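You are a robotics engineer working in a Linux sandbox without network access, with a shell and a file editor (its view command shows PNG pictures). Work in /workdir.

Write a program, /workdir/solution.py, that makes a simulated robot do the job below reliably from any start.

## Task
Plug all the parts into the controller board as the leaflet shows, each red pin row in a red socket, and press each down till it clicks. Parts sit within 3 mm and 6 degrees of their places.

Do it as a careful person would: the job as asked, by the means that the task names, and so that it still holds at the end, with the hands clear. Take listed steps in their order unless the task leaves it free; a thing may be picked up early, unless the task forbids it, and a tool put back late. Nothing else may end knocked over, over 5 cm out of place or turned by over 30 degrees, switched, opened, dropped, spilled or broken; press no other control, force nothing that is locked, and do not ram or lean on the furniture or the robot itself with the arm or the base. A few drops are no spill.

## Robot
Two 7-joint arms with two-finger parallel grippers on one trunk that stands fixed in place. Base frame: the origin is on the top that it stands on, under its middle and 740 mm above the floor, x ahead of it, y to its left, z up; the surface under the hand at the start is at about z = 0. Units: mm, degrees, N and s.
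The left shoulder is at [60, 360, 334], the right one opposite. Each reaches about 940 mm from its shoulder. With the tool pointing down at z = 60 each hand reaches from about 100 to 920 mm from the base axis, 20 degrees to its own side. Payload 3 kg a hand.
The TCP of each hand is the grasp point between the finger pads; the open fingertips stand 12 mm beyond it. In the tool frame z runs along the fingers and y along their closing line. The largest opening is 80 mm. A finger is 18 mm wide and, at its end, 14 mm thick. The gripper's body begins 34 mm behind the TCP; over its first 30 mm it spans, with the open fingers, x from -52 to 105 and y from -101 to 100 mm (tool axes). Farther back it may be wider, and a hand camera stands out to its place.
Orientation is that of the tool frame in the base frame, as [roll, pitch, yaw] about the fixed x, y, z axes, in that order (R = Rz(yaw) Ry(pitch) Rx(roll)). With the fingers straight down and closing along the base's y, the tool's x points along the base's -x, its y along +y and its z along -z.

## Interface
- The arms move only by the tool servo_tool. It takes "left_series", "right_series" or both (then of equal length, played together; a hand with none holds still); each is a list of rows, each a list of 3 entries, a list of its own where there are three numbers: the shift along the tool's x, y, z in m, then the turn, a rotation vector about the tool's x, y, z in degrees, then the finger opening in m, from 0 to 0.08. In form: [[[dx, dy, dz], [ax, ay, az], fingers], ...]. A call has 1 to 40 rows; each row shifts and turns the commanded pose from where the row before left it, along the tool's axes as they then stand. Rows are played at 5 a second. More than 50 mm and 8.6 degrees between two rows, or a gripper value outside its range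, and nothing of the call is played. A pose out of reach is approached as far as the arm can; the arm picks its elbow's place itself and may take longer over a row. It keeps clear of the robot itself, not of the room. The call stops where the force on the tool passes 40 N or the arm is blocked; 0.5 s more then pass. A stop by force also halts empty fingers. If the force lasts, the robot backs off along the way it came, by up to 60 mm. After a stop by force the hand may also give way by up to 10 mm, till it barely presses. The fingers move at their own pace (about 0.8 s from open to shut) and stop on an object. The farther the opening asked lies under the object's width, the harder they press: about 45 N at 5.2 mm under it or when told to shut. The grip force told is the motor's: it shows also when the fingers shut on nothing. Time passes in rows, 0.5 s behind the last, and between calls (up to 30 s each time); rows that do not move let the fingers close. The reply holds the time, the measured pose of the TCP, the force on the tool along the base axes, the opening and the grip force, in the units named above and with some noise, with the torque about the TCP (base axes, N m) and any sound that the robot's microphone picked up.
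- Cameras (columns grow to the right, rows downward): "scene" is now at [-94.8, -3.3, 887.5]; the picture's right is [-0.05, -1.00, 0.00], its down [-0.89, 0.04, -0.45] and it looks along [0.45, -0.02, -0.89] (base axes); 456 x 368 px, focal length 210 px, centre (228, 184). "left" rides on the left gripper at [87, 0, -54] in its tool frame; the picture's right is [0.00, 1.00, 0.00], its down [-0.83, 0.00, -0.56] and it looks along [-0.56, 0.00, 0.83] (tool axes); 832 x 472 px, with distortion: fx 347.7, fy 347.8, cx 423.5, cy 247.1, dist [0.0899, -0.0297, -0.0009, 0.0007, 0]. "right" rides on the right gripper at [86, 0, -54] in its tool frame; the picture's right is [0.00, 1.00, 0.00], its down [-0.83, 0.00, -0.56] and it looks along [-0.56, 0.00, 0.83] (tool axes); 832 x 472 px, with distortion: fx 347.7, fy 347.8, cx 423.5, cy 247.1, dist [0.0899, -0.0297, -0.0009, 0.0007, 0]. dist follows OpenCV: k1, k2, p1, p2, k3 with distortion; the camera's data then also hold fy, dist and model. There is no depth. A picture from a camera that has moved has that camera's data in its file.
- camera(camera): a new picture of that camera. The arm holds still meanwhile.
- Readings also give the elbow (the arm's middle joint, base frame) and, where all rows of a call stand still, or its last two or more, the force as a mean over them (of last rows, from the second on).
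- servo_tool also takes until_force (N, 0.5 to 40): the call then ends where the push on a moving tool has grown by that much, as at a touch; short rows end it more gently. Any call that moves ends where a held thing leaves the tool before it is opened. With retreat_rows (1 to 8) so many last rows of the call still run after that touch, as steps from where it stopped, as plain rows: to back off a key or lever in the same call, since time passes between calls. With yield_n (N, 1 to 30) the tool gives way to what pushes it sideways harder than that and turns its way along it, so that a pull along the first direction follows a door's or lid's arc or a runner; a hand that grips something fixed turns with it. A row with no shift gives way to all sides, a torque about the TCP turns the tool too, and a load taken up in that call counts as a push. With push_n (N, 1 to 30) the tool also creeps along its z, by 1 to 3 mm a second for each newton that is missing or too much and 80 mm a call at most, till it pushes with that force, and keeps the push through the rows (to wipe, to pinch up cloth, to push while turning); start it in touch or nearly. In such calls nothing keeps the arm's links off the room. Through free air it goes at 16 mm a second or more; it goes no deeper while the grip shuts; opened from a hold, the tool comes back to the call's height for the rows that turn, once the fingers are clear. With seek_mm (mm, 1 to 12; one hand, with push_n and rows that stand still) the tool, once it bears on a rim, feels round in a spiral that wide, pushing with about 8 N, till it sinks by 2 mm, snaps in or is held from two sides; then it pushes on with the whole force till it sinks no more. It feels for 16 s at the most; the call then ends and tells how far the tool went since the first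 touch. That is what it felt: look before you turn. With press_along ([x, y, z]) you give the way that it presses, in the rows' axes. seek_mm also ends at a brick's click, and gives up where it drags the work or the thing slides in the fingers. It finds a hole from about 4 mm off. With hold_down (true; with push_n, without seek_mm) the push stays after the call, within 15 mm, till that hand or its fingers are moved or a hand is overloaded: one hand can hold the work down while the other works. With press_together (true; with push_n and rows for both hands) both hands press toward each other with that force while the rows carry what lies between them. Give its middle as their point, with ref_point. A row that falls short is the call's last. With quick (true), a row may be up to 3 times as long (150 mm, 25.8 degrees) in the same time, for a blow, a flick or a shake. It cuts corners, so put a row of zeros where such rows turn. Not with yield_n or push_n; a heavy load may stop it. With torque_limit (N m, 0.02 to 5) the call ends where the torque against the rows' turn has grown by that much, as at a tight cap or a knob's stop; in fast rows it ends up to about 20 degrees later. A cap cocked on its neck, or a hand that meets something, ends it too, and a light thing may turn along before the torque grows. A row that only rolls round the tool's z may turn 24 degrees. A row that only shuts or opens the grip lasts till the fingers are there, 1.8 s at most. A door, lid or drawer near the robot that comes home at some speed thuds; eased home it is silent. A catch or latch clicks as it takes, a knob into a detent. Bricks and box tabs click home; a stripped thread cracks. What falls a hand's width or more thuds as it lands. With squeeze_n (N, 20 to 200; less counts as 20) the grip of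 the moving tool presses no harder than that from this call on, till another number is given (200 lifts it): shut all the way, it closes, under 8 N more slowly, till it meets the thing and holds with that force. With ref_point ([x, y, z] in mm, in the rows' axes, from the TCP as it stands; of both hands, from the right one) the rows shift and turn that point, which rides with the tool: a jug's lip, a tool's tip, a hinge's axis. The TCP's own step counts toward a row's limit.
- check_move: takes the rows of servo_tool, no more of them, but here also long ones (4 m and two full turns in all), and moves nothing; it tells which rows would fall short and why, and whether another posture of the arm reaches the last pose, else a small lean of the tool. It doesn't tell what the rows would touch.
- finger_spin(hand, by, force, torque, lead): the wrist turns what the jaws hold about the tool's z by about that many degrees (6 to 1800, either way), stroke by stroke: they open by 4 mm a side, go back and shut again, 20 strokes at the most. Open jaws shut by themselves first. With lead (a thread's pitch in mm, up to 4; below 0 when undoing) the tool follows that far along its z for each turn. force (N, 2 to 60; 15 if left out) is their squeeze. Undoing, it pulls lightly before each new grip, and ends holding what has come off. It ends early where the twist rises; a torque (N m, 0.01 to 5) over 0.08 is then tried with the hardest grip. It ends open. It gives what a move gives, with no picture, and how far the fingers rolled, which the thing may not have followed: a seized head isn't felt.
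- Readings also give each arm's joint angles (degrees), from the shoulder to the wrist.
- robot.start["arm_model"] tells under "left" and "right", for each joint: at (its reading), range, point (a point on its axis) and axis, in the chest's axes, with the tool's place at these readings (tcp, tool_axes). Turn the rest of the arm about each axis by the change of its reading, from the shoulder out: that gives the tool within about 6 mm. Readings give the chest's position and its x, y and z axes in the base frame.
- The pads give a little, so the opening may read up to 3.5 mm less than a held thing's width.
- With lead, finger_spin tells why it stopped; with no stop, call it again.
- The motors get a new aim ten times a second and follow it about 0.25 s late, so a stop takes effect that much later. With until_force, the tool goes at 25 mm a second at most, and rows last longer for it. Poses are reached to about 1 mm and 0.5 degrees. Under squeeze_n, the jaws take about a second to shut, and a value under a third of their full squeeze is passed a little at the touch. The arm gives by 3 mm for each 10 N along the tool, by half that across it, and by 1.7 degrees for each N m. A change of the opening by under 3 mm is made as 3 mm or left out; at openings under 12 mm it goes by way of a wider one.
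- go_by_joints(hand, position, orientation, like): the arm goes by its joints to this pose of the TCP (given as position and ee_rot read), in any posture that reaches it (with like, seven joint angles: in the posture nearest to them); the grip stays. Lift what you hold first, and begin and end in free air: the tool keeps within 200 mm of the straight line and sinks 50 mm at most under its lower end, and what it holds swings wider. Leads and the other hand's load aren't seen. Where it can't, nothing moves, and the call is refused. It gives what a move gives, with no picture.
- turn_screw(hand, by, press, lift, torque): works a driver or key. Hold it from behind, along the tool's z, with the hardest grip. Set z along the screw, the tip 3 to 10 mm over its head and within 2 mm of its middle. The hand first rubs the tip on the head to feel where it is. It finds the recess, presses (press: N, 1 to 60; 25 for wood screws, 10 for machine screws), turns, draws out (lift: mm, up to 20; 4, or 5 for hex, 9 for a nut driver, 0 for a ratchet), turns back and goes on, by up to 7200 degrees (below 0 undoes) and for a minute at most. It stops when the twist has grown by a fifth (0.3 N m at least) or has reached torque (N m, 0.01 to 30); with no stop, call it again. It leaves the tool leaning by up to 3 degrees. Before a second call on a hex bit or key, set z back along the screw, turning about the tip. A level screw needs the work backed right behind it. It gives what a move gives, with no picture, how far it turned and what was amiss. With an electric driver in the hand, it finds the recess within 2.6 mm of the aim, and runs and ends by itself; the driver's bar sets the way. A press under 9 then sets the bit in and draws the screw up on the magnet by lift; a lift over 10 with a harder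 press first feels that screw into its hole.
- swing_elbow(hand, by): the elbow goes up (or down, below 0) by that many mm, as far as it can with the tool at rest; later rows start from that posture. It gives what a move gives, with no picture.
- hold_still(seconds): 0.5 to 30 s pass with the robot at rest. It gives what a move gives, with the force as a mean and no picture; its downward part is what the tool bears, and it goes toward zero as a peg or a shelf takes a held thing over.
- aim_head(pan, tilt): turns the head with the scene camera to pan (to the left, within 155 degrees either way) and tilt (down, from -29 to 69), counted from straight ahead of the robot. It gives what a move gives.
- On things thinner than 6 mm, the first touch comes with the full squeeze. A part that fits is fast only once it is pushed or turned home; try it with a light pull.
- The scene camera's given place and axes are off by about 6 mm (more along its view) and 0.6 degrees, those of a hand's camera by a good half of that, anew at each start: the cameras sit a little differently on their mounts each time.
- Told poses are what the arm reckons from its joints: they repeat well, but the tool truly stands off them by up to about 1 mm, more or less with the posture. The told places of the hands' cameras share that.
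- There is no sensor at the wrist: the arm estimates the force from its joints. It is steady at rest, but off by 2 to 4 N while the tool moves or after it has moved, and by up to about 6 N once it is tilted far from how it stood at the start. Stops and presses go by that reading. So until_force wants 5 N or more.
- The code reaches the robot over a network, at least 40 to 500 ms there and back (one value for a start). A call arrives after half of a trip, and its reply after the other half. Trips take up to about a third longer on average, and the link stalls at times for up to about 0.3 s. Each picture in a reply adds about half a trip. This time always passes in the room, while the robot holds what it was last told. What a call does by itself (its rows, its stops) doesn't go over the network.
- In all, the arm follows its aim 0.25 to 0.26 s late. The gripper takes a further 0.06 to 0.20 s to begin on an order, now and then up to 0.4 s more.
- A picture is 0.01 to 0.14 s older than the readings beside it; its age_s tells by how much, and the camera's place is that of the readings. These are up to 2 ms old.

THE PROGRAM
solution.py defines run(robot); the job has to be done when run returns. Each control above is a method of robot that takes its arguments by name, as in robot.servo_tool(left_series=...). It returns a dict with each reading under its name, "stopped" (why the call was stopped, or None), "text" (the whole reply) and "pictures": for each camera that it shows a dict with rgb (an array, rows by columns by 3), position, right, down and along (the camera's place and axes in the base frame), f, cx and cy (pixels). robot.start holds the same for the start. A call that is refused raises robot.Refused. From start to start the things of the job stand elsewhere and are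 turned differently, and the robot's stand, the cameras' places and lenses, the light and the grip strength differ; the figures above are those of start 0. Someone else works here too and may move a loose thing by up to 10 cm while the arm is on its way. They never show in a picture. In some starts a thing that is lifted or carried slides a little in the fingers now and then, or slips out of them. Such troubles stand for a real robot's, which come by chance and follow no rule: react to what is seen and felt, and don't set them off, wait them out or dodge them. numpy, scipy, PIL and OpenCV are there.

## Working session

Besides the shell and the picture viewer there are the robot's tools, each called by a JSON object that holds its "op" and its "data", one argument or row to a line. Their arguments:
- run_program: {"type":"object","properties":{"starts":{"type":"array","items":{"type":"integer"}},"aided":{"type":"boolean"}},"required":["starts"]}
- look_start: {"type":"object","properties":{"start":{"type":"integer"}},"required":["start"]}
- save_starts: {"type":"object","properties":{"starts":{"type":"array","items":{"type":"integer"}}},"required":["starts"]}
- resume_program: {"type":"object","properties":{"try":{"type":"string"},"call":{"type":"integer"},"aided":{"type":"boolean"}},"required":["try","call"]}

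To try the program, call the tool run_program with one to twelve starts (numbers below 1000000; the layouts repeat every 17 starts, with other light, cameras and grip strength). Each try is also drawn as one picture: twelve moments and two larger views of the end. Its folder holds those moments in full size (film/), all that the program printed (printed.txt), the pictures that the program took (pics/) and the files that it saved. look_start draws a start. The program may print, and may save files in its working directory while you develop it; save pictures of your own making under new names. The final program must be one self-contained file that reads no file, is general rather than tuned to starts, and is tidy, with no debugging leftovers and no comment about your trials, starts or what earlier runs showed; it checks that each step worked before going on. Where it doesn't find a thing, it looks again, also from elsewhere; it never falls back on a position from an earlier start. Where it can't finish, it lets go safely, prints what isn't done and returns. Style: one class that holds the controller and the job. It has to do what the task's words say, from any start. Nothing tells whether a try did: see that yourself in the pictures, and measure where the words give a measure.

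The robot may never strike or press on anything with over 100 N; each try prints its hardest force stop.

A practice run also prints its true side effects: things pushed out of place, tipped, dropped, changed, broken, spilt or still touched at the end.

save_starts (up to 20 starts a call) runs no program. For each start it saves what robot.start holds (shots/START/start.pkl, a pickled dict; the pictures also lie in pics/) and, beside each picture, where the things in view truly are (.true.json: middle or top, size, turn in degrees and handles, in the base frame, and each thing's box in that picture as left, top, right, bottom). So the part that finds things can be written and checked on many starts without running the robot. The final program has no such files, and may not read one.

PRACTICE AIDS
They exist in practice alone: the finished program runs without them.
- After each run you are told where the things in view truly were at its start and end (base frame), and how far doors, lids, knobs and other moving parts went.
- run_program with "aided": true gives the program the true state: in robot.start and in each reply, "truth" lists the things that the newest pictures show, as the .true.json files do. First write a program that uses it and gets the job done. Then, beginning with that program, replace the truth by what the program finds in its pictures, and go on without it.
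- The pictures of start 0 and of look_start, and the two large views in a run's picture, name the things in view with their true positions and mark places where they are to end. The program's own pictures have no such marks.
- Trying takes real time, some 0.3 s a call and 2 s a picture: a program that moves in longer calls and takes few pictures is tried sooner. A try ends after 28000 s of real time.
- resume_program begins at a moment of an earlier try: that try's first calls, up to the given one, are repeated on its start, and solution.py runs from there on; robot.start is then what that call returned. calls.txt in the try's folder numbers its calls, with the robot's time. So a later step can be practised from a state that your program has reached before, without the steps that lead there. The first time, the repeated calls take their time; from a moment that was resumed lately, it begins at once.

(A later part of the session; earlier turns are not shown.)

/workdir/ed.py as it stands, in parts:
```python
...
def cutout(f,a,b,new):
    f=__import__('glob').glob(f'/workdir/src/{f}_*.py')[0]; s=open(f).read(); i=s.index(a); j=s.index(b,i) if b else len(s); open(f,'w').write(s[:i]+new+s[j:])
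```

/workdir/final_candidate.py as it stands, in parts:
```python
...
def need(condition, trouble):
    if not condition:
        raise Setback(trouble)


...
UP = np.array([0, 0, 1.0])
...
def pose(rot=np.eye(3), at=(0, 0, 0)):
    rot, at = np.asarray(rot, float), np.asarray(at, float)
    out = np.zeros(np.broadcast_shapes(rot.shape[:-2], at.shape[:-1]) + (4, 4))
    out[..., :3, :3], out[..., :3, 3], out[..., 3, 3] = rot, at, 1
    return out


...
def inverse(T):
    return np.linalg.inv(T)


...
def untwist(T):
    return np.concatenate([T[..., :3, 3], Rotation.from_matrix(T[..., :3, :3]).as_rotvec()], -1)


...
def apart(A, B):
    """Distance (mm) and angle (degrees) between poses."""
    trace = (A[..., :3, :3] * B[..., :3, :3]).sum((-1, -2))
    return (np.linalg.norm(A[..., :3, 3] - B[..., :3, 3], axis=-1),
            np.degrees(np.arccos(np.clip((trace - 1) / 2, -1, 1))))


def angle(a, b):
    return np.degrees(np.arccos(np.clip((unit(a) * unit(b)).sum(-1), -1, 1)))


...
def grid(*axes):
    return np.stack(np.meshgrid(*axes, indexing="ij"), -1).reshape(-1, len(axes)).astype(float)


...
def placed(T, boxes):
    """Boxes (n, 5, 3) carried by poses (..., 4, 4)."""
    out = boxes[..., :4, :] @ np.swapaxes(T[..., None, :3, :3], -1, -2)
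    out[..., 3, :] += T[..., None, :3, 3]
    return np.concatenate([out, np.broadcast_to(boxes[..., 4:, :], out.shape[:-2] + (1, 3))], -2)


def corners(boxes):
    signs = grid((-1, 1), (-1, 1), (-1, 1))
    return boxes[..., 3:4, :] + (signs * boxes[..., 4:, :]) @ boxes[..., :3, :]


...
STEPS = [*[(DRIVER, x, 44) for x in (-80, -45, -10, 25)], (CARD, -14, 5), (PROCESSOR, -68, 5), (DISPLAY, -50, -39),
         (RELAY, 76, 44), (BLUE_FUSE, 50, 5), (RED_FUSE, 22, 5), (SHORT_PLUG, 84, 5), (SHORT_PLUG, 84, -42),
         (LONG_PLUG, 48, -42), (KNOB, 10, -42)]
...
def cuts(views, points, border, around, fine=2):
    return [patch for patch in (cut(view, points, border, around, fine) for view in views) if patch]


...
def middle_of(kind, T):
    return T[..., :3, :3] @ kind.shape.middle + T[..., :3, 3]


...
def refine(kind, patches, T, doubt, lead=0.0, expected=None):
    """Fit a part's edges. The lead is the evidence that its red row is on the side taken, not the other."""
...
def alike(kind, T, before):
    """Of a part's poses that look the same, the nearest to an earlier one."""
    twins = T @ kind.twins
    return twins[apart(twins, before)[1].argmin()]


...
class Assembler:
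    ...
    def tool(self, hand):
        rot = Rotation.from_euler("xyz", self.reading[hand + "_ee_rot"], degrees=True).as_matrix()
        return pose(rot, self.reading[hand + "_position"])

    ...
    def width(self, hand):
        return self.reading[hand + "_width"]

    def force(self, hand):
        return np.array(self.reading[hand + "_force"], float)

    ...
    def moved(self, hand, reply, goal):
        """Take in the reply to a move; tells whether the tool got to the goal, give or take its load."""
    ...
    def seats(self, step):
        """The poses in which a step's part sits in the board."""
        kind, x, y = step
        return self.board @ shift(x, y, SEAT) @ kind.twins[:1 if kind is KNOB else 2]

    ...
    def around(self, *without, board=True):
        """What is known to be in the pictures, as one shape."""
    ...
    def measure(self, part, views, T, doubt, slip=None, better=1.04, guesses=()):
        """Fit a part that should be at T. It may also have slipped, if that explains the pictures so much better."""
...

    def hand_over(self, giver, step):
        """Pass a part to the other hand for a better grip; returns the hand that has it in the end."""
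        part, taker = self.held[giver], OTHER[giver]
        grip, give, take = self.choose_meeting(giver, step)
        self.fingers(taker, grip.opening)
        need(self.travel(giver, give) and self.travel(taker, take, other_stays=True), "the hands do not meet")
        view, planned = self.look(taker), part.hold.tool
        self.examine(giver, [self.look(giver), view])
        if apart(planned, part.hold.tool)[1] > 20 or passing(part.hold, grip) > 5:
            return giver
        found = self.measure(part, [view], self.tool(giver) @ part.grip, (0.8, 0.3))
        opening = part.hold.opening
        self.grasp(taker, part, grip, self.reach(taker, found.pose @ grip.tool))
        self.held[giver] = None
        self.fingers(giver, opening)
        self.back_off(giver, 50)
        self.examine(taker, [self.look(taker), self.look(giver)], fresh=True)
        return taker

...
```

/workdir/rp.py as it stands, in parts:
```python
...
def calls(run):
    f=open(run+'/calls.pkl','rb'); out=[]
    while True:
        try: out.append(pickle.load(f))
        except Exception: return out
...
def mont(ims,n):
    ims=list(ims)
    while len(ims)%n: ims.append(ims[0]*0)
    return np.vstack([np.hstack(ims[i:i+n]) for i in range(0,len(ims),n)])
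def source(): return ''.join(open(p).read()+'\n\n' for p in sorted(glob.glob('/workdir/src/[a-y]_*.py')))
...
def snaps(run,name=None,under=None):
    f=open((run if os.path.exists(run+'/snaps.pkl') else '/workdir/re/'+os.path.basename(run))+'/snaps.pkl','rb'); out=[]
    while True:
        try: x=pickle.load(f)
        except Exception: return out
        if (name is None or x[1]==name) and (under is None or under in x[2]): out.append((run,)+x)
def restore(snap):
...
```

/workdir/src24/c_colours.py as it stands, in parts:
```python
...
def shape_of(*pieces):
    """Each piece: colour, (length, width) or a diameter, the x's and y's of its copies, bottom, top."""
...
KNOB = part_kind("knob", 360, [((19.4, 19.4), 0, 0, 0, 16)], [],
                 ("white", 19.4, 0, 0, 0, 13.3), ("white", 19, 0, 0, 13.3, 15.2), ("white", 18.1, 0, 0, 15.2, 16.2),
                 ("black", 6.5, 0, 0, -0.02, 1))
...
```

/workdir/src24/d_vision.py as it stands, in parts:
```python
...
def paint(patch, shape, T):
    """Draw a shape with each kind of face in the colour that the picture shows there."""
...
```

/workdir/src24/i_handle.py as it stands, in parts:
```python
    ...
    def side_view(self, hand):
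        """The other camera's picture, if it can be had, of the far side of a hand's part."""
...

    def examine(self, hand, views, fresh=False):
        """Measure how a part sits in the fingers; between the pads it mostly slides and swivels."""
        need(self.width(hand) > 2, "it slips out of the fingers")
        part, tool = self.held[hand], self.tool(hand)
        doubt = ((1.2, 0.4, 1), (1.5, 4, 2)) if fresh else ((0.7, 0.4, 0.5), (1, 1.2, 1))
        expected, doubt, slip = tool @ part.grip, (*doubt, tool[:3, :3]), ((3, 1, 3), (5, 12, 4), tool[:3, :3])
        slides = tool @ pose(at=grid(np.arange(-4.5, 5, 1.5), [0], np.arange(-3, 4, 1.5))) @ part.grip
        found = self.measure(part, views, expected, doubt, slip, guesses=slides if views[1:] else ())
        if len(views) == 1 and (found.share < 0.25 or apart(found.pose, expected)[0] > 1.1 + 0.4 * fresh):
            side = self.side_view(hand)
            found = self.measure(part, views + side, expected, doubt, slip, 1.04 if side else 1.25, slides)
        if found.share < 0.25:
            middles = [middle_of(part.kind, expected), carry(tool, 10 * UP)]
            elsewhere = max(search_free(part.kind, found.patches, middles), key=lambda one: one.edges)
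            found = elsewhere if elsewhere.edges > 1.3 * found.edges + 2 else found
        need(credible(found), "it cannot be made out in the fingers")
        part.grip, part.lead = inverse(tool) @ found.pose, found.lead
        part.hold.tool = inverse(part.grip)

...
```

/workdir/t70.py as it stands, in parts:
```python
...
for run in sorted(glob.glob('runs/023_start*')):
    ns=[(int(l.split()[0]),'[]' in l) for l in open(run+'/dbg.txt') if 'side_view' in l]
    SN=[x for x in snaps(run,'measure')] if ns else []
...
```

View /tmp/a.png

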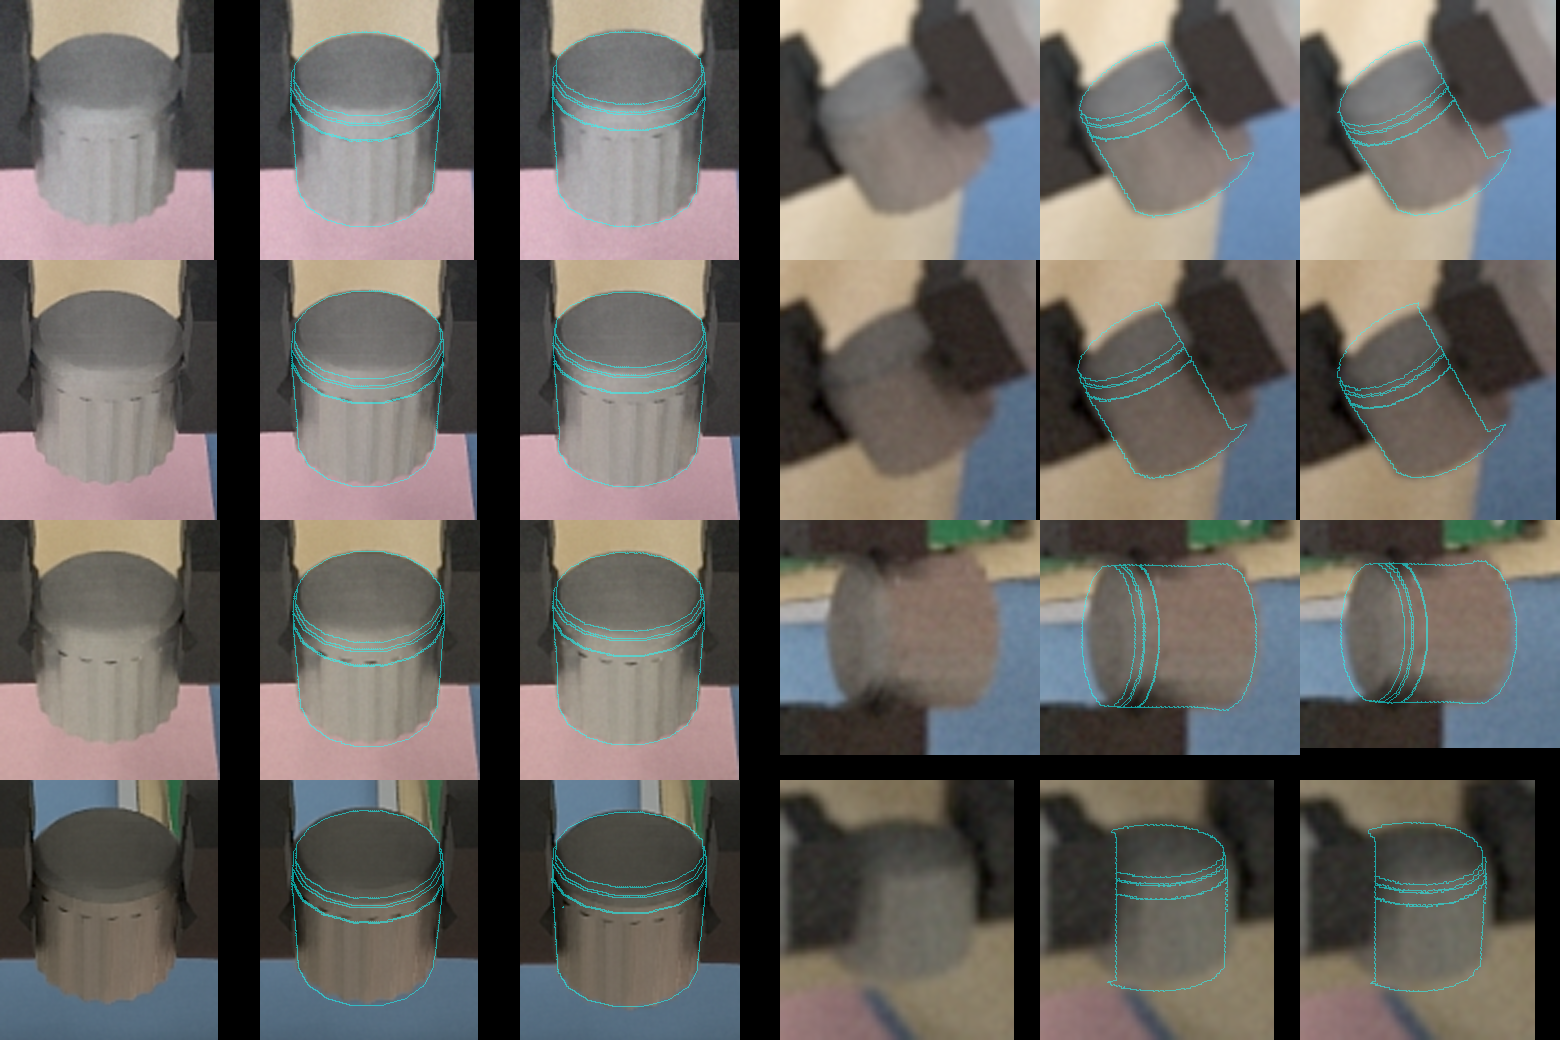

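```bash
cd /workdir; export OMP_NUM_THREADS=1 OPENBLAS_NUM_THREADS=1; sed -n 60,112p src/c_colours.py | cut -c1-125; grep -n -A22 '^def paint\|^def normal_eq\|^def align' src/d_vision.py | cut -d- -f2- | cut -c1-125 | head -90
```

```text
                  group=np.arange(len(boxes)) if group is None else group,
                  middle=(points.min(0) + points.max(0)) / 2, size=np.ptp(points, axis=0))


def shape_of(*pieces):
    """Each piece: colour, (length, width) or a diameter, the x's and y's of its copies, bottom, top."""
    boxes, colour, group = [], [], []
    for k, (name, size, xs, ys, bottom, top) in enumerate(pieces):
        turns = np.arange(0, 180, 22.5 if size > 10 else 45) if np.isscalar(size) else [0]
        if np.isscalar(size):
            size = size * np.array([np.cos(np.pi / 2 / len(turns)), np.sin(np.pi / 2 / len(turns))])
        for x, y, a in grid(np.atleast_1d(xs), np.atleast_1d(ys), turns):
            boxes.append(box((x, y, (bottom + top) / 2), (*size, top - bottom), turn("z", a)))
            colour.append(COLOUR[name])
            group.append(k)
    return shaped(np.array(boxes), np.array(colour), np.array(group))


def blocks(*pieces):
    return shape_of(*[("any", *piece) for piece in pieces]).boxes


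def joined(*shapes):
    """One shape made of (pose, shape) pairs."""
    first = np.cumsum([0] + [shape.group.max() + 1 for _, shape in shapes])
    return shaped(np.vstack([placed(T, shape.boxes) for T, shape in shapes]),
                  np.concatenate([shape.colour for _, shape in shapes]),
                  np.concatenate([shape.group + k for (_, shape), k in zip(shapes, first)]))


def swollen(boxes, mm):
    return boxes + np.array([0, 0, 0, 0, mm])[:, None]


def pin_rows(count, red, black, pieces):
    """The pieces of a red and a black row with their middles at the given places, as pieces(...) makes them."""
    out = []
    for colour, (x, y) in (("red", red), ("black", black)):
        if red[1] == black[1]:
            out += pieces(colour, lambda across, more: (across, count * 2.54 + more), x, y, x, y + row(count))
        else:
            out += pieces(colour, lambda across, more: (count * 2.54 + more, across), x, y, x + row(count), y)
    return out


def header(colour, size, x, y, xs, ys):
    stripe = [("red", size(2.9, 0), x, y, 3.6, 4.35)] * (colour == "red")
    return [(colour, size(2.54, 0), x, y, 0, 2.6), ("gold", (0.8, 0.8), xs, ys, -5.8, 4.7), *stripe]


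def socket_strip(colour, size, x, y, xs, ys):
    return [(colour, size(5.4, 2.8), x, y, PCB, SEAT), ("black", (2, 2), xs, ys, SEAT - 1, SEAT + 0.02)]

102:def paint(patch, shape, T):
    """Draw a shape with each kind of face in the colour that the picture shows there."""
    size, fine = patch.image.shape[1::-1], patch.fine
    shrink = lambda a: cv2.resize(a.astype(np.float32), size, interpolation=cv2.INTER_AREA)
    grow = lambda a: cv2.resize(a, None, fx=fine, fy=fine, interpolation=cv2.INTER_NEAREST)
    depth, face = draw(patch, placed(T, shape.boxes))
    covered = (patch.hidden < depth - 1) & (face >= 0)
    label = np.where((face >= 0) & ~covered, shape.group[face // 3] * 3 + face % 3 + 1, 0)
    cover = shrink(label > 0)
    behind = spread(patch.image, (blur(cover, 1.0) < 0.1).astype(np.float32), 2.0)
    count, flat = np.maximum(np.bincount(label.ravel()), 1), label.ravel()
    colours, drawn = np.zeros((len(count), 3), np.float32), 0
    for _ in range(3):
        miss = grow(patch.image - drawn).reshape(-1, 3)
        colours += np.stack([np.bincount(flat, c) for c in miss.T], -1) / count[:, None]
        colours[0] = 0
        drawn = blur(shrink(colours.take(label, 0)) + behind * (1 - cover)[..., None], 0.8)
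    front = shrink(cv2.erode(np.where(label > 0, depth, 1e4), np.ones((4 * fine + 1,) * 2, np.uint8)))
    foreign = np.where(patch.expected == ANY, patch.hidden, np.inf)
    near = foreign.reshape(size[1], fine, size[0], fine).min((1, 3)) < front
    usable = (front < 2e3) & (blur(near.astype(np.float32) * (front < 2e3), 1.0) < 0.05)
    return Record(drawn=drawn, front=front, usable=usable, cover=cover, label=label, face=face, colours=colours)

-
146:def align(shape, patches, T, mm, degrees, axes=np.eye(3), smears=(1, 0.5, 0.5, 0, 0), expected=None):
    """Refine a shape's pose by its edges; mm and degrees tell how far off the expected pose may be."""
    expected = T if expected is None else expected
    into = axes.T @ expected[:3, :3]
    A = np.block([[into, -into @ np.cross(np.eye(3), shape.middle)], [np.zeros((3, 3)), into]])
    A = A * (5 / np.r_[np.broadcast_to(mm, 3), np.radians(np.broadcast_to(degrees, 3))])[:, None]
    for smear in smears:
        H, g = A.T @ A, -A.T @ A @ untwist(inverse(expected) @ T)
        for patch in patches:
            h, pulled = pull(patch, shape, T, smear)
            H, g = H + h, g + pulled
        step = 1.25 * np.linalg.solve(H, g)
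        T = T @ twist(step / max(1, np.linalg.norm(step[:3]) / 2.5, np.linalg.norm(step[3:]) / 0.15))
    return T


def even_light(patch, expected):
    """The patch's picture with the light's tint and the shadows taken out, as told by the ground."""
    plain, lens, clipped = expected <= COLOUR["foam"], patch.view.lens, patch.image > 0.97
    paints = PAINTS[expected * plain] + 0.02
    gain = np.log((patch.image + 0.02) / paints)
    gain += clipped * np.clip(gain[..., 1:2] + lens.light - lens.light[1] - gain, 0, 0.12)
    fits = plain & (np.ptp(gain - lens.light, axis=-1) < 0.35)
```

```bash
cd /workdir; export OMP_NUM_THREADS=1 OPENBLAS_NUM_THREADS=1; grep -n -A16 '^def part_kind' src/c_colours.py | cut -d- -f2- | cut -c1-125; cat > t72.py <<'E'
from rp import *
import time
exec(source())
np.set_printoptions(suppress=True,precision=1,linewidth=200)
cases={'hand':[], 'foam':[], 'seat':[]}
for run in sorted(glob.glob('runs/023_start7[789]')+glob.glob('runs/023_start8*')+glob.glob('runs/024_start*')):
    n0=[int(l.split()[0]) for l in open(run+'/dbg.txt') if 'FIT 13' in l][0]
    X=[x for x in snaps(run,'measure') if x[1]>n0]
    for key,under in (('foam','pick_up'),('hand','examine'),('seat','stands')):
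        x=[x for x in X if under in x[3]][0]; s,a,k=restore(x); assert a[0].kind is KNOB
        cases[key].append((s,a,k,cuts(a[1], corners(placed(a[2], KNOB.hull)), 14, s.around(a[0]))))
W=lambda d,a,b:("white",d,0,0,a,b); hole=("black", 6.5, 0, 0, -0.02, 1)
V={'old':[W(19.4,0,13.3),W(19,13.3,15.2),W(18.1,15.2,16.2)],
   'inner16':[W(19.4,0,13.3),W(19,13.3,15.2),W(18.1,15.2,16.2),W(16,16,16.25)],
   'dome':[W(19.4,0,13.3),W(19,13.3,15),W(18,15,15.7),W(16.4,15.7,16.2)],
   'cap16.4':[W(19.4,0,13.3),W(19,13.3,15.6),W(16.4,15.6,16.2)],
   'cap17':[W(19.4,0,13.3),W(19,13.3,15.4),W(17,15.4,16.2)],
   'two':[W(19.4,0,13.3),W(18.6,13.3,15.8),W(16,15.8,16.1)]}
if len(sys.argv)>1: V=eval(sys.argv[1])
for name,p in V.items():
    KNOB.shape=shape_of(*p,hole); out=name+': '
    for key in cases:
        R=[]
        for s,a,k,patches in cases[key]:
            T=a[2]; doubt=a[3]; f=refine(KNOB,patches,T,doubt); f.pose=alike(KNOB,f.pose,T); ax=s.tool(a[1][0].hand)[:3,:3].T
            R.append([*ax@(f.pose-T)[:3,3],*np.degrees(ax@T[:3,:3]@untwist(inverse(T)@f.pose)[3:])[:2],f.edges,f.share*100])
        out+=f'\n   {key} mean{np.mean(R,0)} sd{np.std(R,0)}'
    print(out,flush=True)
E
timeout 570 python3 t72.py
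```

```text
124:def part_kind(name, symmetry, body, pins, *pieces):
    """A kind of part, about the middle of the face that comes to lie on its socket; pins point down."""
    return Record(name=name, shape=shape_of(*pieces), hull=blocks(*body, *pins), solid=len(blocks(*body)),
                  pins=bool(pins), entry=-pins[-1][3] if pins else SHAFT - SEAT, rests=None, faces=None,
                  twins=pose(turn("z", np.arange(0, 360, 360 / symmetry))))


def fuse_kind(colour):
    return part_kind(colour + " fuse", 2, [((4.4, 18.4), 0, 0, 0, 10.2), ((5.5, 19), 0, 0, 10.2, 12.4)],
                     [((0.8, 14.4), 0, 0, -6.5, 0)], (colour, (3.7, 18.2), 0, 0, 0, 10.2),
                     (colour, (5.1, 18.8), 0, 0, 10.2, 12.4), ("metal", (0.7, 5), 0, row(2, 9.2), -6.5, 0))


def plug_kind(name, poles):
    return part_kind(name, 2, [((5 * poles, 13), 0, 0, 0, 13.3)], [((5 * poles - 2, 5.8), 0, 0, -7, 0)],
                     ("green", (5 * poles - 0.1, 12.7), 0, 0, 0, 12.7), ("green", (5 * poles - 2, 5.6), 0, 0, -7, 0),
                     ("black", (3, 12.8), row(poles, 5), 0, 2.8, 6.8), ("metal", 3.6, row(poles, 5), 0, 12, 13.5))
old: 
   hand mean[ 0.5  0.2 -0.1 -0.1  6.1  7.6 21.9] sd[0.2 0.2 0.4 0.8 1.3 1.7 4.5]
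   foam mean[ 0.3  0.3  0.   0.2  0.   8.3 35. ] sd[ 0.2  0.4  0.1  0.1  0.2  4.7 12.3]
   seat mean[ 0.2 -0.  -0.3  0.3  1.1 35.8 62.3] sd[0.1 0.2 0.2 0.4 0.2 7.1 4.3]
inner16: 
   hand mean[ 0.6  0.2 -0.1 -0.2  6.6  7.2 21.1] sd[0.2 0.2 0.4 0.9 1.1 1.6 4.8]
   foam mean[ 0.3  0.3 -0.   0.2 -0.2  8.3 35.2] sd[ 0.2  0.4  0.1  0.1  0.2  4.8 12.6]
   seat mean[ 0.2 -0.  -0.3  0.4  0.8 35.9 62.3] sd[0.1 0.2 0.2 0.5 0.2 7.2 4.5]
dome: 
   hand mean[ 0.8  0.2 -0.6 -0.1  5.9  7.  20.7] sd[0.2 0.2 0.3 0.8 1.5 2.  5.8]
   foam mean[ 0.1  0.3 -0.1  0.2 -0.2  8.1 34.9] sd[ 0.2  0.4  0.1  0.1  0.2  4.7 12.2]
   seat mean[ 0.2 -0.  -0.7  0.4  0.7 35.1 62.1] sd[0.1 0.2 0.2 0.4 0.2 6.3 3.4]
cap16.4: 
   hand mean[ 0.6  0.2 -0.3 -0.1  5.7  5.9 17.4] sd[0.2 0.2 0.4 0.9 1.5 1.7 5. ]
   foam mean[ 0.2  0.3 -0.   0.2 -0.3  8.3 34.9] sd[ 0.2  0.4  0.1  0.1  0.2  5.1 13.5]
   seat mean[ 0.2 -0.  -0.4  0.4  0.4 35.5 61.9] sd[0.1 0.2 0.2 0.4 0.3 7.  4.2]
cap17: 
   hand mean[ 0.6  0.2 -0.4 -0.1  5.7  7.  20.4] sd[0.3 0.2 0.4 0.9 1.6 1.8 4.8]
   foam mean[ 0.2  0.3 -0.   0.2 -0.2  8.3 35.2] sd[ 0.2  0.4  0.1  0.1  0.2  5.  13.2]
   seat mean[ 0.2 -0.  -0.5  0.4  0.3 35.7 62.7] sd[0.1 0.2 0.2 0.4 0.2 6.7 3.7]
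two: 
   hand mean[ 0.4  0.2 -0.2 -0.2  5.1  6.3 18.5] sd[0.2 0.2 0.4 0.9 1.2 1.7 4.9]
   foam mean[ 0.3  0.3 -0.   0.2 -0.3  7.9 33.4] sd[ 0.2  0.4  0.1  0.1  0.2  4.8 13. ]
   seat mean[ 0.2 -0.  -0.4  0.4  0.7 33.1 58. ] sd[0.1 0.2 0.2 0.4 0.4 6.6 4.3]
```

```bash
cd /workdir; export OMP_NUM_THREADS=1 OPENBLAS_NUM_THREADS=1; cat > t73.py <<'E'
exec(open('t72.py').read().split('W=lambda')[0])
ims=[]
for s,a,k,patches in cases['hand'][1:16:4]:
    T=a[2]; f=refine(KNOB,patches,T,a[3]); p=patches[0]
    for P in (T,f.pose):
        r=paint(p,KNOB.shape,P); up=lambda im:cv2.resize((np.clip(im,0,1)*255).astype(np.uint8)[::-1,::-1,::-1].copy(),(260,260),interpolation=cv2.INTER_CUBIC)
        ims+=[up(p.image*r.usable[...,None]**.3),up(r.drawn),up(.5+4*(p.image-r.drawn)*r.usable[...,None])]
cv2.imwrite('/tmp/a.png',mont(ims,6))
E
python3 t73.py; sed -n '/^def pull/,/^def align/p' src/d_vision.py
```

```text
def pull(patch, shape, T, smear):
    """The normal equations for a small move of the shape in its own frame."""
    view, art = patch.view, paint(patch, shape, T)
    drawn, use = blur(art.drawn, smear), art.usable
    miss = blur(patch.image, smear) - drawn
    miss -= spread(miss, use.astype(np.float32), 3 + 2 * smear)
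    slope = np.stack(np.gradient(drawn, axis=(1, 0)), -1)[use]
    rays, front = view.lens.rays[patch.window][use], art.front[use][:, None]
    to_camera = inverse(view.pose) @ T
    points = carry(inverse(to_camera), rays * front)
    flow = np.stack([to_camera[k, :3] - rays[:, k:k + 1] * to_camera[2, :3] for k in (0, 1)], 1)
    flow *= view.lens.K[0, 0] / front[..., None]
    J = slope @ np.concatenate([flow, np.cross(points[:, None], flow)], -1)
    miss = miss[use]
    tolerance = 0.02 + 0.6 * np.linalg.norm(slope, axis=(1, 2))
    weight = 1 / (tolerance ** 2 + (miss ** 2).sum(1))
    weighted = (J * weight[:, None, None]).reshape(-1, 6)
    return weighted.T @ J.reshape(-1, 6), -weighted.T @ miss.ravel()


def align(shape, patches, T, mm, degrees, axes=np.eye(3), smears=(1, 0.5, 0.5, 0, 0), expected=None):
```

View /tmp/a.png

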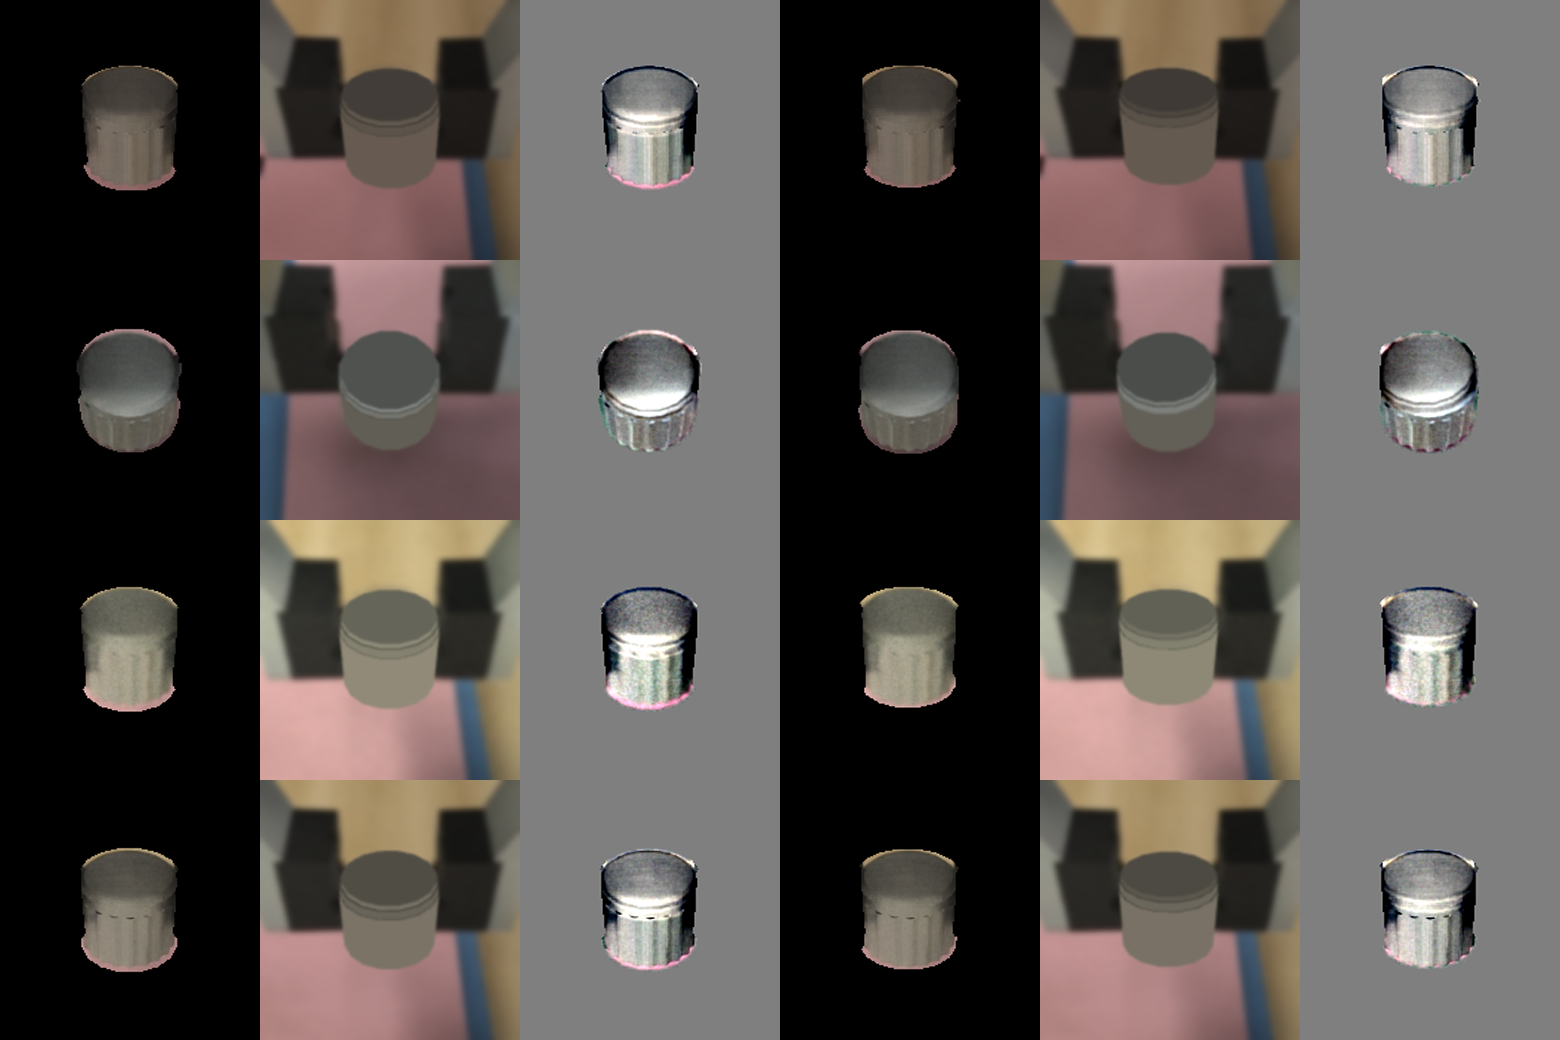

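```bash
cd /workdir; export OMP_NUM_THREADS=1 OPENBLAS_NUM_THREADS=1; timeout 570 python3 t72.py "{'d18.6':[W(18.6,0,13.3),W(19,13.3,15.2),W(18.1,15.2,16.2)],'d18.8one':[W(18.8,0,15.2),W(18.1,15.2,16.2)],'d18.4':[W(18.4,0,13.3),W(18.6,13.3,15.4),W(17.4,15.4,16.1)],'b.6':[W(19.4,0.6,13.3),W(19,13.3,15.2),W(18.1,15.2,16.2)],'d19b.4':[W(19,0.4,15.2),W(17.6,15.2,16.1)],'one':[W(18.8,0,16)],'onecap':[W(18.8,0,15.6),W(16,15.6,16)], 'onecap2':[W(18.8,0,15.4),W(17,15.4,16),W(14,16,16.05)]}"
```

```text
d18.6: 
   hand mean[ 0.9  0.1 -0.3 -0.2  6.4  6.8 19.9] sd[0.2 0.1 0.4 1.  1.3 1.5 4.8]
   foam mean[ 0.3  0.2  0.   0.2  0.1  8.2 35.7] sd[ 0.2  0.4  0.1  0.2  0.3  4.4 11.3]
   seat mean[ 0.4 -0.1 -0.3  0.3  1.3 33.6 61. ] sd[0.1 0.1 0.2 0.4 0.2 6.6 4.1]
d18.8one: 
   hand mean[ 0.7  0.1 -0.2 -0.2  5.6  7.3 21.2] sd[0.3 0.1 0.4 1.  1.7 1.4 4.2]
   foam mean[ 0.5  0.2  0.   0.2 -0.2  7.6 33.4] sd[ 0.3  0.4  0.1  0.2  0.1  4.2 10.6]
   seat mean[ 0.4 -0.  -0.3  0.2  0.6 31.9 58.4] sd[0.1 0.1 0.2 0.3 0.2 6.1 3.6]
d18.4: 
   hand mean[ 1.1  0.  -0.6 -0.2  6.3  6.  17.8] sd[0.3 0.1 0.3 1.  1.3 1.8 5.6]
   foam mean[ 0.2  0.2 -0.   0.2 -0.   7.6 34.5] sd[ 0.2  0.4  0.   0.2  0.2  4.2 11. ]
   seat mean[ 0.4 -0.  -0.6  0.4  0.8 29.3 55.8] sd[0.1 0.1 0.2 0.4 0.2 5.6 3.5]
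b.6: 
   hand mean[ 0.9  0.1 -0.3 -0.1  5.9  6.8 20.1] sd[0.2 0.1 0.4 0.8 1.4 1.5 4.6]
   foam mean[ 0.4  0.3 -0.   0.2  0.1  8.3 35.3] sd[ 0.2  0.4  0.1  0.1  0.2  4.6 12. ]
   seat mean[ 0.3 -0.  -0.3  0.3  1.2 35.2 62.1] sd[0.1 0.2 0.2 0.4 0.2 6.8 3.9]
d19b.4: 
   hand mean[ 0.9  0.1 -0.5 -0.2  5.   6.2 18.6] sd[0.3 0.1 0.3 1.  2.  1.6 4.8]
   foam mean[ 0.3  0.2 -0.   0.2 -0.2  7.7 33.9] sd[ 0.3  0.4  0.1  0.2  0.2  4.3 11. ]
   seat mean[ 0.4 -0.  -0.5  0.2  0.5 32.  58.4] sd[0.1 0.2 0.2 0.3 0.2 5.9 3. ]
one: 
   hand mean[ 0.6  0.1 -0.1 -0.3  4.8  6.8 19.5] sd[0.4 0.1 0.4 0.9 2.1 1.5 4.1]
   foam mean[ 0.6  0.2  0.   0.1 -0.5  7.6 32.7] sd[ 0.3  0.3  0.1  0.2  0.1  4.3 11.5]
   seat mean[ 0.3 -0.  -0.   0.1 -0.7 30.4 55.3] sd[0.1 0.2 0.2 0.2 0.2 5.8 3.4]
onecap: 
   hand mean[ 0.6  0.1 -0.4 -0.2  4.5  5.3 15.8] sd[0.4 0.1 0.3 0.9 2.2 1.8 5.6]
   foam mean[ 0.4  0.2 -0.   0.2 -0.5  7.5 32.8] sd[ 0.2  0.5  0.1  0.1  0.2  4.4 11.5]
   seat mean[ 0.3 -0.  -0.4  0.2 -0.7 30.3 55.9] sd[0.1 0.2 0.2 0.2 0.2 5.7 3.1]
onecap2: 
   hand mean[ 0.9  0.1 -0.6 -0.3  5.1  5.5 16.6] sd[0.4 0.1 0.4 1.1 2.2 2.  5.9]
   foam mean[ 0.3  0.2 -0.   0.2 -0.5  7.3 32.5] sd[ 0.2  0.5  0.1  0.1  0.2  4.2 11.1]
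   seat mean[ 0.4 -0.  -0.6  0.1 -0.1 29.9 55.4] sd[0.1 0.2 0.2 0.2 0.2 5.5 2.8]
```

```bash
cd /workdir; export OMP_NUM_THREADS=1 OPENBLAS_NUM_THREADS=1; cat > t74.py <<'E'
from rp import *
exec(source())
np.set_printoptions(suppress=True,precision=1,linewidth=200)
for run in sorted(glob.glob('runs/023_start7[789]')+glob.glob('runs/023_start8*')+glob.glob('runs/024_start*')):
    n0=[int(l.split()[0]) for l in open(run+'/dbg.txt') if 'FIT 13' in l][0]
    X=[x for x in snaps(run,'measure','examine') if x[1]>n0 and 'plug_in' not in x[3] and 'hand_over' not in x[3]]; out=run[-2:]
    for x in X[:2]:
        s,a,k=restore(x); part,views,T,doubt=a[:4]; ax=s.tool(views[0].hand)[:3,:3].T
        patches=cuts(views, corners(placed(T, KNOB.hull)), 14, s.around(part))
        for sc in (0.1,1):
            f=refine(KNOB,patches,T,(doubt[0],np.multiply(doubt[1],sc),doubt[2])); f.pose=alike(KNOB,f.pose,T)
            out+=f" | {len(views)} {ax@(f.pose-T)[:3,3]} {np.degrees(ax@T[:3,:3]@untwist(inverse(T)@f.pose)[3:])[1]:.1f} e{f.edges:.1f}"
        out+='  ||'
    print(out,flush=True)
E
timeout 570 python3 t74.py
```

```text
77 | 1 [-1.7  0.5  0.3] 0.3 e2.9 | 1 [ 0.7  0.3 -0.6] 7.4 e5.5  || | 1 [-1.7  0.5  0.3] 0.3 e2.9 | 1 [ 0.7  0.3 -0.6] 7.4 e5.5  ||
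78 | 1 [-0.7  0.2 -0.2] 0.1 e6.9 | 1 [ 0.5  0.3 -0.5] 5.8 e5.6  || | 2 [-0.4  0.3 -0.3] 0.1 e7.4 | 2 [ 0.7  0.3 -0.6] 5.6 e6.8  ||
79 | 1 [-0.8 -0.1  0.4] 0.1 e6.3 | 1 [ 0.5 -0.   0.2] 7.6 e6.5  || | 1 [-0.8 -0.1  0.4] 0.1 e6.3 | 1 [ 0.5 -0.   0.2] 7.6 e6.5  ||
80 | 1 [-0.8  0.3  0.3] 0.2 e8.5 | 1 [ 0.6  0.4 -0.2] 6.5 e8.0  || | 2 [-0.5  0.4  0.1] 0.2 e9.5 | 2 [ 0.6  0.4 -0.3] 5.5 e7.9  ||
81 | 1 [-0.7  0.2 -0.1] 0.1 e6.8 | 1 [ 0.6  0.3 -0.5] 6.0 e5.6  || | 2 [-0.3  0.3 -0.3] 0.1 e8.7 | 2 [ 0.6  0.3 -0.5] 5.4 e7.5  ||
82 | 1 [-1.6  0.5  0.8] 0.3 e6.0 | 1 [0.5 0.2 1. ] 7.5 e8.4  || | 1 [-1.6  0.5  0.8] 0.3 e6.0 | 1 [0.5 0.2 1. ] 7.5 e8.4  ||
83 | 1 [-0.6  0.   0.5] 0.1 e10.3 | 1 [0.7 0.1 0. ] 6.0 e9.6  || | 2 [-0.3 -0.   0.3] 0.1 e11.8 | 2 [0.5 0.1 0.1] 5.1 e10.7  ||
84 | 1 [-0.5 -0.3  0.1] 0.1 e11.8 | 1 [ 1.  -0.3 -0.3] 6.8 e11.8  ||
85 | 1 [-0.7  0.1  0.3] 0.2 e9.2 | 1 [ 0.4  0.1 -0.1] 5.4 e8.9  || | 2 [-0.4  0.1  0.1] 0.1 e9.2 | 2 [ 0.2  0.1 -0.1] 4.3 e8.7  ||
86 | 1 [-1.1  0.1  0.2] 0.1 e8.3 | 1 [ 0.   0.2 -0.1] 6.0 e7.5  || | 2 [-0.7  0.2 -0. ] 0.1 e8.6 | 2 [-0.1  0.2 -0.1] 4.8 e8.1  ||
87 | 1 [-0.6  0.2 -0.1] 0.2 e8.6 | 1 [ 0.2  0.2 -0.3] 3.3 e7.5  || | 2 [-0.4  0.3 -0.2] 0.1 e8.4 | 2 [ 0.1  0.3 -0.3] 3.0 e7.8  ||
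88 | 1 [-0.2  0.1  0. ] 0.1 e8.0 | 1 [ 0.3  0.1 -0.2] 3.0 e7.2  || | 2 [-0.4  0.1  0.1] 0.0 e9.8 | 2 [-0.1  0.1  0. ] 2.2 e9.2  ||
89 | 1 [-0.9  0.1  0. ] 0.1 e8.9 | 1 [ 0.4  0.1 -0.4] 6.1 e5.3  || | 2 [-0.2  0.1 -0.4] 0.1 e7.1 | 2 [ 0.7  0.1 -0.6] 5.4 e6.0  ||
90 | 1 [-0.8  0.2  0.3] 0.2 e8.3 | 1 [ 0.4  0.2 -0. ] 6.4 e8.0  || | 2 [-0.7  0.2  0.3] 0.1 e8.0 | 2 [0.1 0.3 0.1] 5.1 e7.2  ||
91 | 1 [-1.   0.   0.5] 0.1 e8.3 | 1 [0.3 0.1 0.3] 7.4 e8.9  ||
92 | 1 [-0.6  0.1  0.4] 0.1 e6.3 | 1 [0.5 0.2 0.1] 6.4 e7.1  || | 2 [-0.7  0.1  0.5] 0.1 e7.9 | 2 [0.  0.2 0.3] 4.6 e7.5  ||
```

```bash
cd /workdir; export OMP_NUM_THREADS=1 OPENBLAS_NUM_THREADS=1; cat > /tmp/e.py <<'E'
import sys; sys.path.insert(0,'/workdir'); from ed import *
cutout('i','    def examine(self','        if found.share < 0.25:\n','''    def examine(self, hand, views, fresh=False):
        """Measure how a part sits in the fingers; between the pads it mostly slides and swivels."""
        need(self.width(hand) > 2, "it slips out of the fingers")
        part, tool = self.held[hand], self.tool(hand)
        mm, degrees = ((1.2, 0.4, 1), (1.5, 4, 2)) if fresh else ((0.7, 0.4, 0.5), (1, 1.2, 1))
        # The knob's smooth sides hardly show a tilt, so it takes more to believe in one.
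        degrees, better = (0.3, 1.35) if part.kind is KNOB else (degrees, 1.04)
        expected, doubt, slip = tool @ part.grip, (mm, degrees, tool[:3, :3]), ((3, 1, 3), (5, 12, 4), tool[:3, :3])
        slides = tool @ pose(at=grid(np.arange(-4.5, 5, 1.5), [0], np.arange(-3, 4, 1.5))) @ part.grip
        found = self.measure(part, views, expected, doubt, slip, better, slides if views[1:] else ())
        if len(views) == 1 and (found.share < 0.25 or apart(found.pose, expected)[0] > 1.1 + 0.4 * fresh):
            side = self.side_view(hand)
            found = self.measure(part, views + side, expected, doubt, slip, better + 0.2 * (not side), slides)
''')
E
python3 /tmp/e.py; sed -n '/def examine/,/def meeting/p' src/i_handle.py; cat > t75.py <<'E'
from rp import *
exec(source())
np.set_printoptions(suppress=True,precision=1,linewidth=200)
for run in sorted(glob.glob('runs/023_start7[789]')+glob.glob('runs/023_start8*')+glob.glob('runs/024_start*')):
    n0=[int(l.split()[0]) for l in open(run+'/dbg.txt') if 'FIT 13' in l][0]
    M=[x for x in snaps(run,'measure','examine') if x[1]>n0]
    X=[x for x in snaps(run,'examine') if x[1]>n0]; out=run[-2:]; grip=None
    for j,x in enumerate(X[:2]):
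        if 'hand_over' in x[3]: break
        s,a,k=restore(x); hand=a[0]; part=s.held[hand]
        if grip is None: g0=grip=part.grip
        part.grip=grip; nxt=X[j+1][1] if j+1<len(X) else 1e9
        side=[v for m in M if x[1]<m[1]<nxt for v in restore(m)[1][1][1:]][:1]; asked=[]
        s.side_view=lambda h:(asked.append(1),side)[1]
        try: s.examine(*a,**k)
        except Setback as e: out+=' SB'
        grip=part.grip; out+=f" | {'SV%d'%len(side) if asked else '   '} {(grip-g0)[:3,3]} {apart(grip,g0)[1]:.1f}"
    print(out,flush=True)
E
timeout 570 python3 t75.py
```

```text
    def examine(self, hand, views, fresh=False):
        """Measure how a part sits in the fingers; between the pads it mostly slides and swivels."""
        need(self.width(hand) > 2, "it slips out of the fingers")
        part, tool = self.held[hand], self.tool(hand)
        mm, degrees = ((1.2, 0.4, 1), (1.5, 4, 2)) if fresh else ((0.7, 0.4, 0.5), (1, 1.2, 1))
        # The knob's smooth sides hardly show a tilt, so it takes more to believe in one.
        degrees, better = (0.3, 1.35) if part.kind is KNOB else (degrees, 1.04)
        expected, doubt, slip = tool @ part.grip, (mm, degrees, tool[:3, :3]), ((3, 1, 3), (5, 12, 4), tool[:3, :3])
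        slides = tool @ pose(at=grid(np.arange(-4.5, 5, 1.5), [0], np.arange(-3, 4, 1.5))) @ part.grip
        found = self.measure(part, views, expected, doubt, slip, better, slides if views[1:] else ())
        if len(views) == 1 and (found.share < 0.25 or apart(found.pose, expected)[0] > 1.1 + 0.4 * fresh):
            side = self.side_view(hand)
            found = self.measure(part, views + side, expected, doubt, slip, better + 0.2 * (not side), slides)
        if found.share < 0.25:
            middles = [middle_of(part.kind, expected), carry(tool, 10 * UP)]
            elsewhere = max(search_free(part.kind, found.patches, middles), key=lambda one: one.edges)
            found = elsewhere if elsewhere.edges > 1.3 * found.edges + 2 else found
        need(credible(found), "it cannot be made out in the fingers")
        part.grip, part.lead = inverse(tool) @ found.pose, found.lead
        part.hold.tool = inverse(part.grip)

    def meeting(self, giver, grip):
77 | SV0 [-0.1  0.2 -0.2] 8.3 | SV0 [-0.4  0.6 -0.3] 8.3
78 | SV1 [-0.4  0.3 -0.3] 0.1 |     [-0.6  0.3 -0.2] 0.0
79 | SV0 [-0.8 -0.1  0.4] 0.1 | SV0 [-1.2  0.   0.5] 0.2
80 | SV1 [-0.5  0.4  0.1] 0.1 |     [-0.8  0.4  0.3] 0.1
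81 | SV1 [-0.3  0.3 -0.3] 0.1 | SV0 [-0.6  0.5 -0.2] 0.1
82 | SV0 [-1.6  0.5  0.8] 0.2
83 | SV1 [-0.3 -0.   0.3] 0.0 |     [-0.6  0.1  0.4] 0.0
84 |     [-0.5 -0.3  0.1] 0.1 | SV0 [-0.4 -0.3  0.2] 0.2
85 | SV1 [-0.4  0.1  0.1] 0.1 |     [-0.8 -0.   0.3] 0.1
86 | SV1 [-0.7  0.2 -0. ] 0.1 |     [-1.2  0.2  0.2] 0.1
87 | SV1 [-0.3  0.3 -0.2] 0.1 |     [-0.8  0.3 -0.1] 0.1
88 | SV1 [-0.4  0.1  0.1] 0.0 |     [-0.7  0.2  0.2] 0.0
89 |     [-0.8  0.1  0. ] 0.1 |     [-1.   0.2 -0. ] 0.1
90 | SV1 [-0.7  0.2  0.3] 0.1 |     [-1.   0.2  0.3] 0.0
91 |     [-1.   0.   0.5] 0.1 |     [-1.3  0.1  0.7] 0.2
92 | SV1 [-0.7  0.1  0.5] 0.1 | SV1 [-1.1  0.   0.2] 0.1
```

```bash
cd /workdir; export OMP_NUM_THREADS=1 OPENBLAS_NUM_THREADS=1; cat > t76.py <<'E'
from rp import *
exec(source())
np.set_printoptions(suppress=True,precision=1,linewidth=200)
for run in sorted(glob.glob('runs/023_start7[789]')+glob.glob('runs/023_start8*')+glob.glob('runs/024_start*')):
    L=open(run+'/dbg.txt').read().split('FIT 13')[1].split('\n'); n0=int(L[1].split()[0])
    X=[x for x in snaps(run,'examine') if x[1]>n0]; s,a,k=restore(X[0]); hand=a[0]; g0=s.held[hand].grip
    if any('hand_over' in l for l in L): continue
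    l=[l for l in L if 'push_in True' in l][0]; n=int(l.split()[0]); C=calls(run)
    x=[x for x in snaps(run,'measure','stands') if x[1]>n][0]; s2,a2,k2=restore(x); f=s2.measure(*a2,**k2); seat=s2.seats(STEPS[13])[0]
    while 'left_position' not in C[n][2]: n-=1
    s.reading=C[n][2]; T=s.tool(hand); B=(T@g0)
    print(run[-2:],'pre-grasp grip at the end: middle off',T[:3,:3].T@(middle_of(KNOB,B)-middle_of(KNOB,seat)),'tilt %.1f'%angle(B[:3,2],UP),'F',T[:3,:3].T@s.force(hand),'click' in l, 'approach %.0f'%angle(T[:3,2],-UP))
E
timeout 570 python3 t76.py
```

```text
77 pre-grasp grip at the end: middle off [ 0.8 -0.2  1.6] tilt 8.4 F [-0.9  1.6 -2.1] True approach 8
78 pre-grasp grip at the end: middle off [ 0.1 -0.2  1.1] tilt 6.1 F [ 0.9  0.3 -3.1] True approach 6
79 pre-grasp grip at the end: middle off [ 0.9 -0.6  1.6] tilt 9.3 F [ 1.8 -0.3 -1.9] True approach 4
80 pre-grasp grip at the end: middle off [-0.2 -0.   0.5] tilt 6.0 F [-2.3  0.5 -2.3] True approach 6
81 pre-grasp grip at the end: middle off [-0.1 -0.1  1.2] tilt 6.3 F [-0.2  0.6 -1.6] True approach 7
83 pre-grasp grip at the end: middle off [-0.3  0.2  0.8] tilt 6.6 F [-1.6  1.7 -2.2] True approach 7
84 pre-grasp grip at the end: middle off [-0.1  0.1 -3.8] tilt 8.9 F [-0.5 -1.3 -1.9] False approach 9
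85 pre-grasp grip at the end: middle off [0.6 0.2 0.2] tilt 5.5 F [-0.9  1.3 -0.6] True approach 5
86 pre-grasp grip at the end: middle off [ 0.9 -0.1  0.7] tilt 6.3 F [-1.9  3.7  2.1] True approach 6
87 pre-grasp grip at the end: middle off [ 0.1 -0.   1.2] tilt 4.3 F [ 0.1  5.  -0.8] True approach 9
88 pre-grasp grip at the end: middle off [0.3 0.1 0.3] tilt 3.0 F [ 0.5 -1.1 -0.6] True approach 9
89 pre-grasp grip at the end: middle off [-0.3 -0.2  1. ] tilt 7.0 F [ 1.5 -0.9 -1.3] True approach 7
90 pre-grasp grip at the end: middle off [0.6 0.1 0.1] tilt 5.8 F [ 0.7 -1.8 -2.5] True approach 5
91 pre-grasp grip at the end: middle off [ 1.3 -0.3  0.1] tilt 8.1 F [-0.5  2.1 -1.1] True approach 2
92 pre-grasp grip at the end: middle off [ 1.1 -0.3 -0.5] tilt 4.9 F [0.5 1.5 3. ] True approach 3
```

```bash
cd /workdir; export OMP_NUM_THREADS=1 OPENBLAS_NUM_THREADS=1; cat > /tmp/e.py <<'E'
import sys; sys.path.insert(0,'/workdir'); from ed import *
sub('i','''        # The knob's smooth sides hardly show a tilt, so it takes more to believe in one.
        degrees, better = (0.3, 1.35) if part.kind is KNOB else (degrees, 1.04)
''','''        # The knob's smooth sides show its depth and tilt poorly, so it takes more to believe that it has moved.
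        mm, degrees, better = (np.divide(mm, 2), 0.3, 1.35) if part.kind is KNOB else (mm, degrees, 1.04)
''')
E
python3 /tmp/e.py; timeout 570 python3 t75.py
```

```text
77 | SV0 [-0.7  0.2 -0.1] 0.2 |     [-0.7  0.2 -0.1] 0.3
78 | SV1 [-0.3  0.1 -0.3] 0.1 |     [-0.4  0.2 -0.3] 0.0
79 | SV0 [-0.3 -0.   0.1] 0.0 | SV0 [-0.5  0.   0.1] 0.1
80 | SV1 [-0.4  0.2  0.1] 0.1 |     [-0.4  0.3  0.1] 0.1
81 | SV1 [-0.2  0.2 -0.3] 0.1 |     [-0.4  0.3 -0.3] 0.1
82 | SV0 [-0.5  0.2  0.1] 0.2
83 | SV1 [-0.1  0.   0.2] 0.0 |     [-0.3  0.   0.2] 0.1
84 |     [-0.1 -0.2 -0.1] 0.1 | SV0 [-0.1 -0.2 -0. ] 0.2
85 | SV1 [-0.3  0.1  0.1] 0.1 |     [-0.5 -0.   0.1] 0.1
86 | SV1 [-0.6  0.1 -0.1] 0.1 |     [-0.8  0.1 -0.1] 0.1
87 | SV1 [-0.3  0.1 -0.2] 0.1 |     [-0.5  0.1 -0.3] 0.1
88 | SV1 [-0.3  0.1  0.1] 0.0 |     [-0.4  0.1  0. ] 0.0
89 |     [-0.4  0.  -0.2] 0.1 |     [-0.5  0.1 -0.3] 0.1
90 | SV1 [-0.6  0.1  0.2] 0.1 |     [-0.7  0.1  0.2] 0.0
91 |     [-0.3  0.   0. ] 0.1 |     [-0.5  0.   0.1] 0.2
92 | SV1 [-0.5  0.1  0.4] 0.1 | SV1 [-0.9  0.   0.2] 0.1
```

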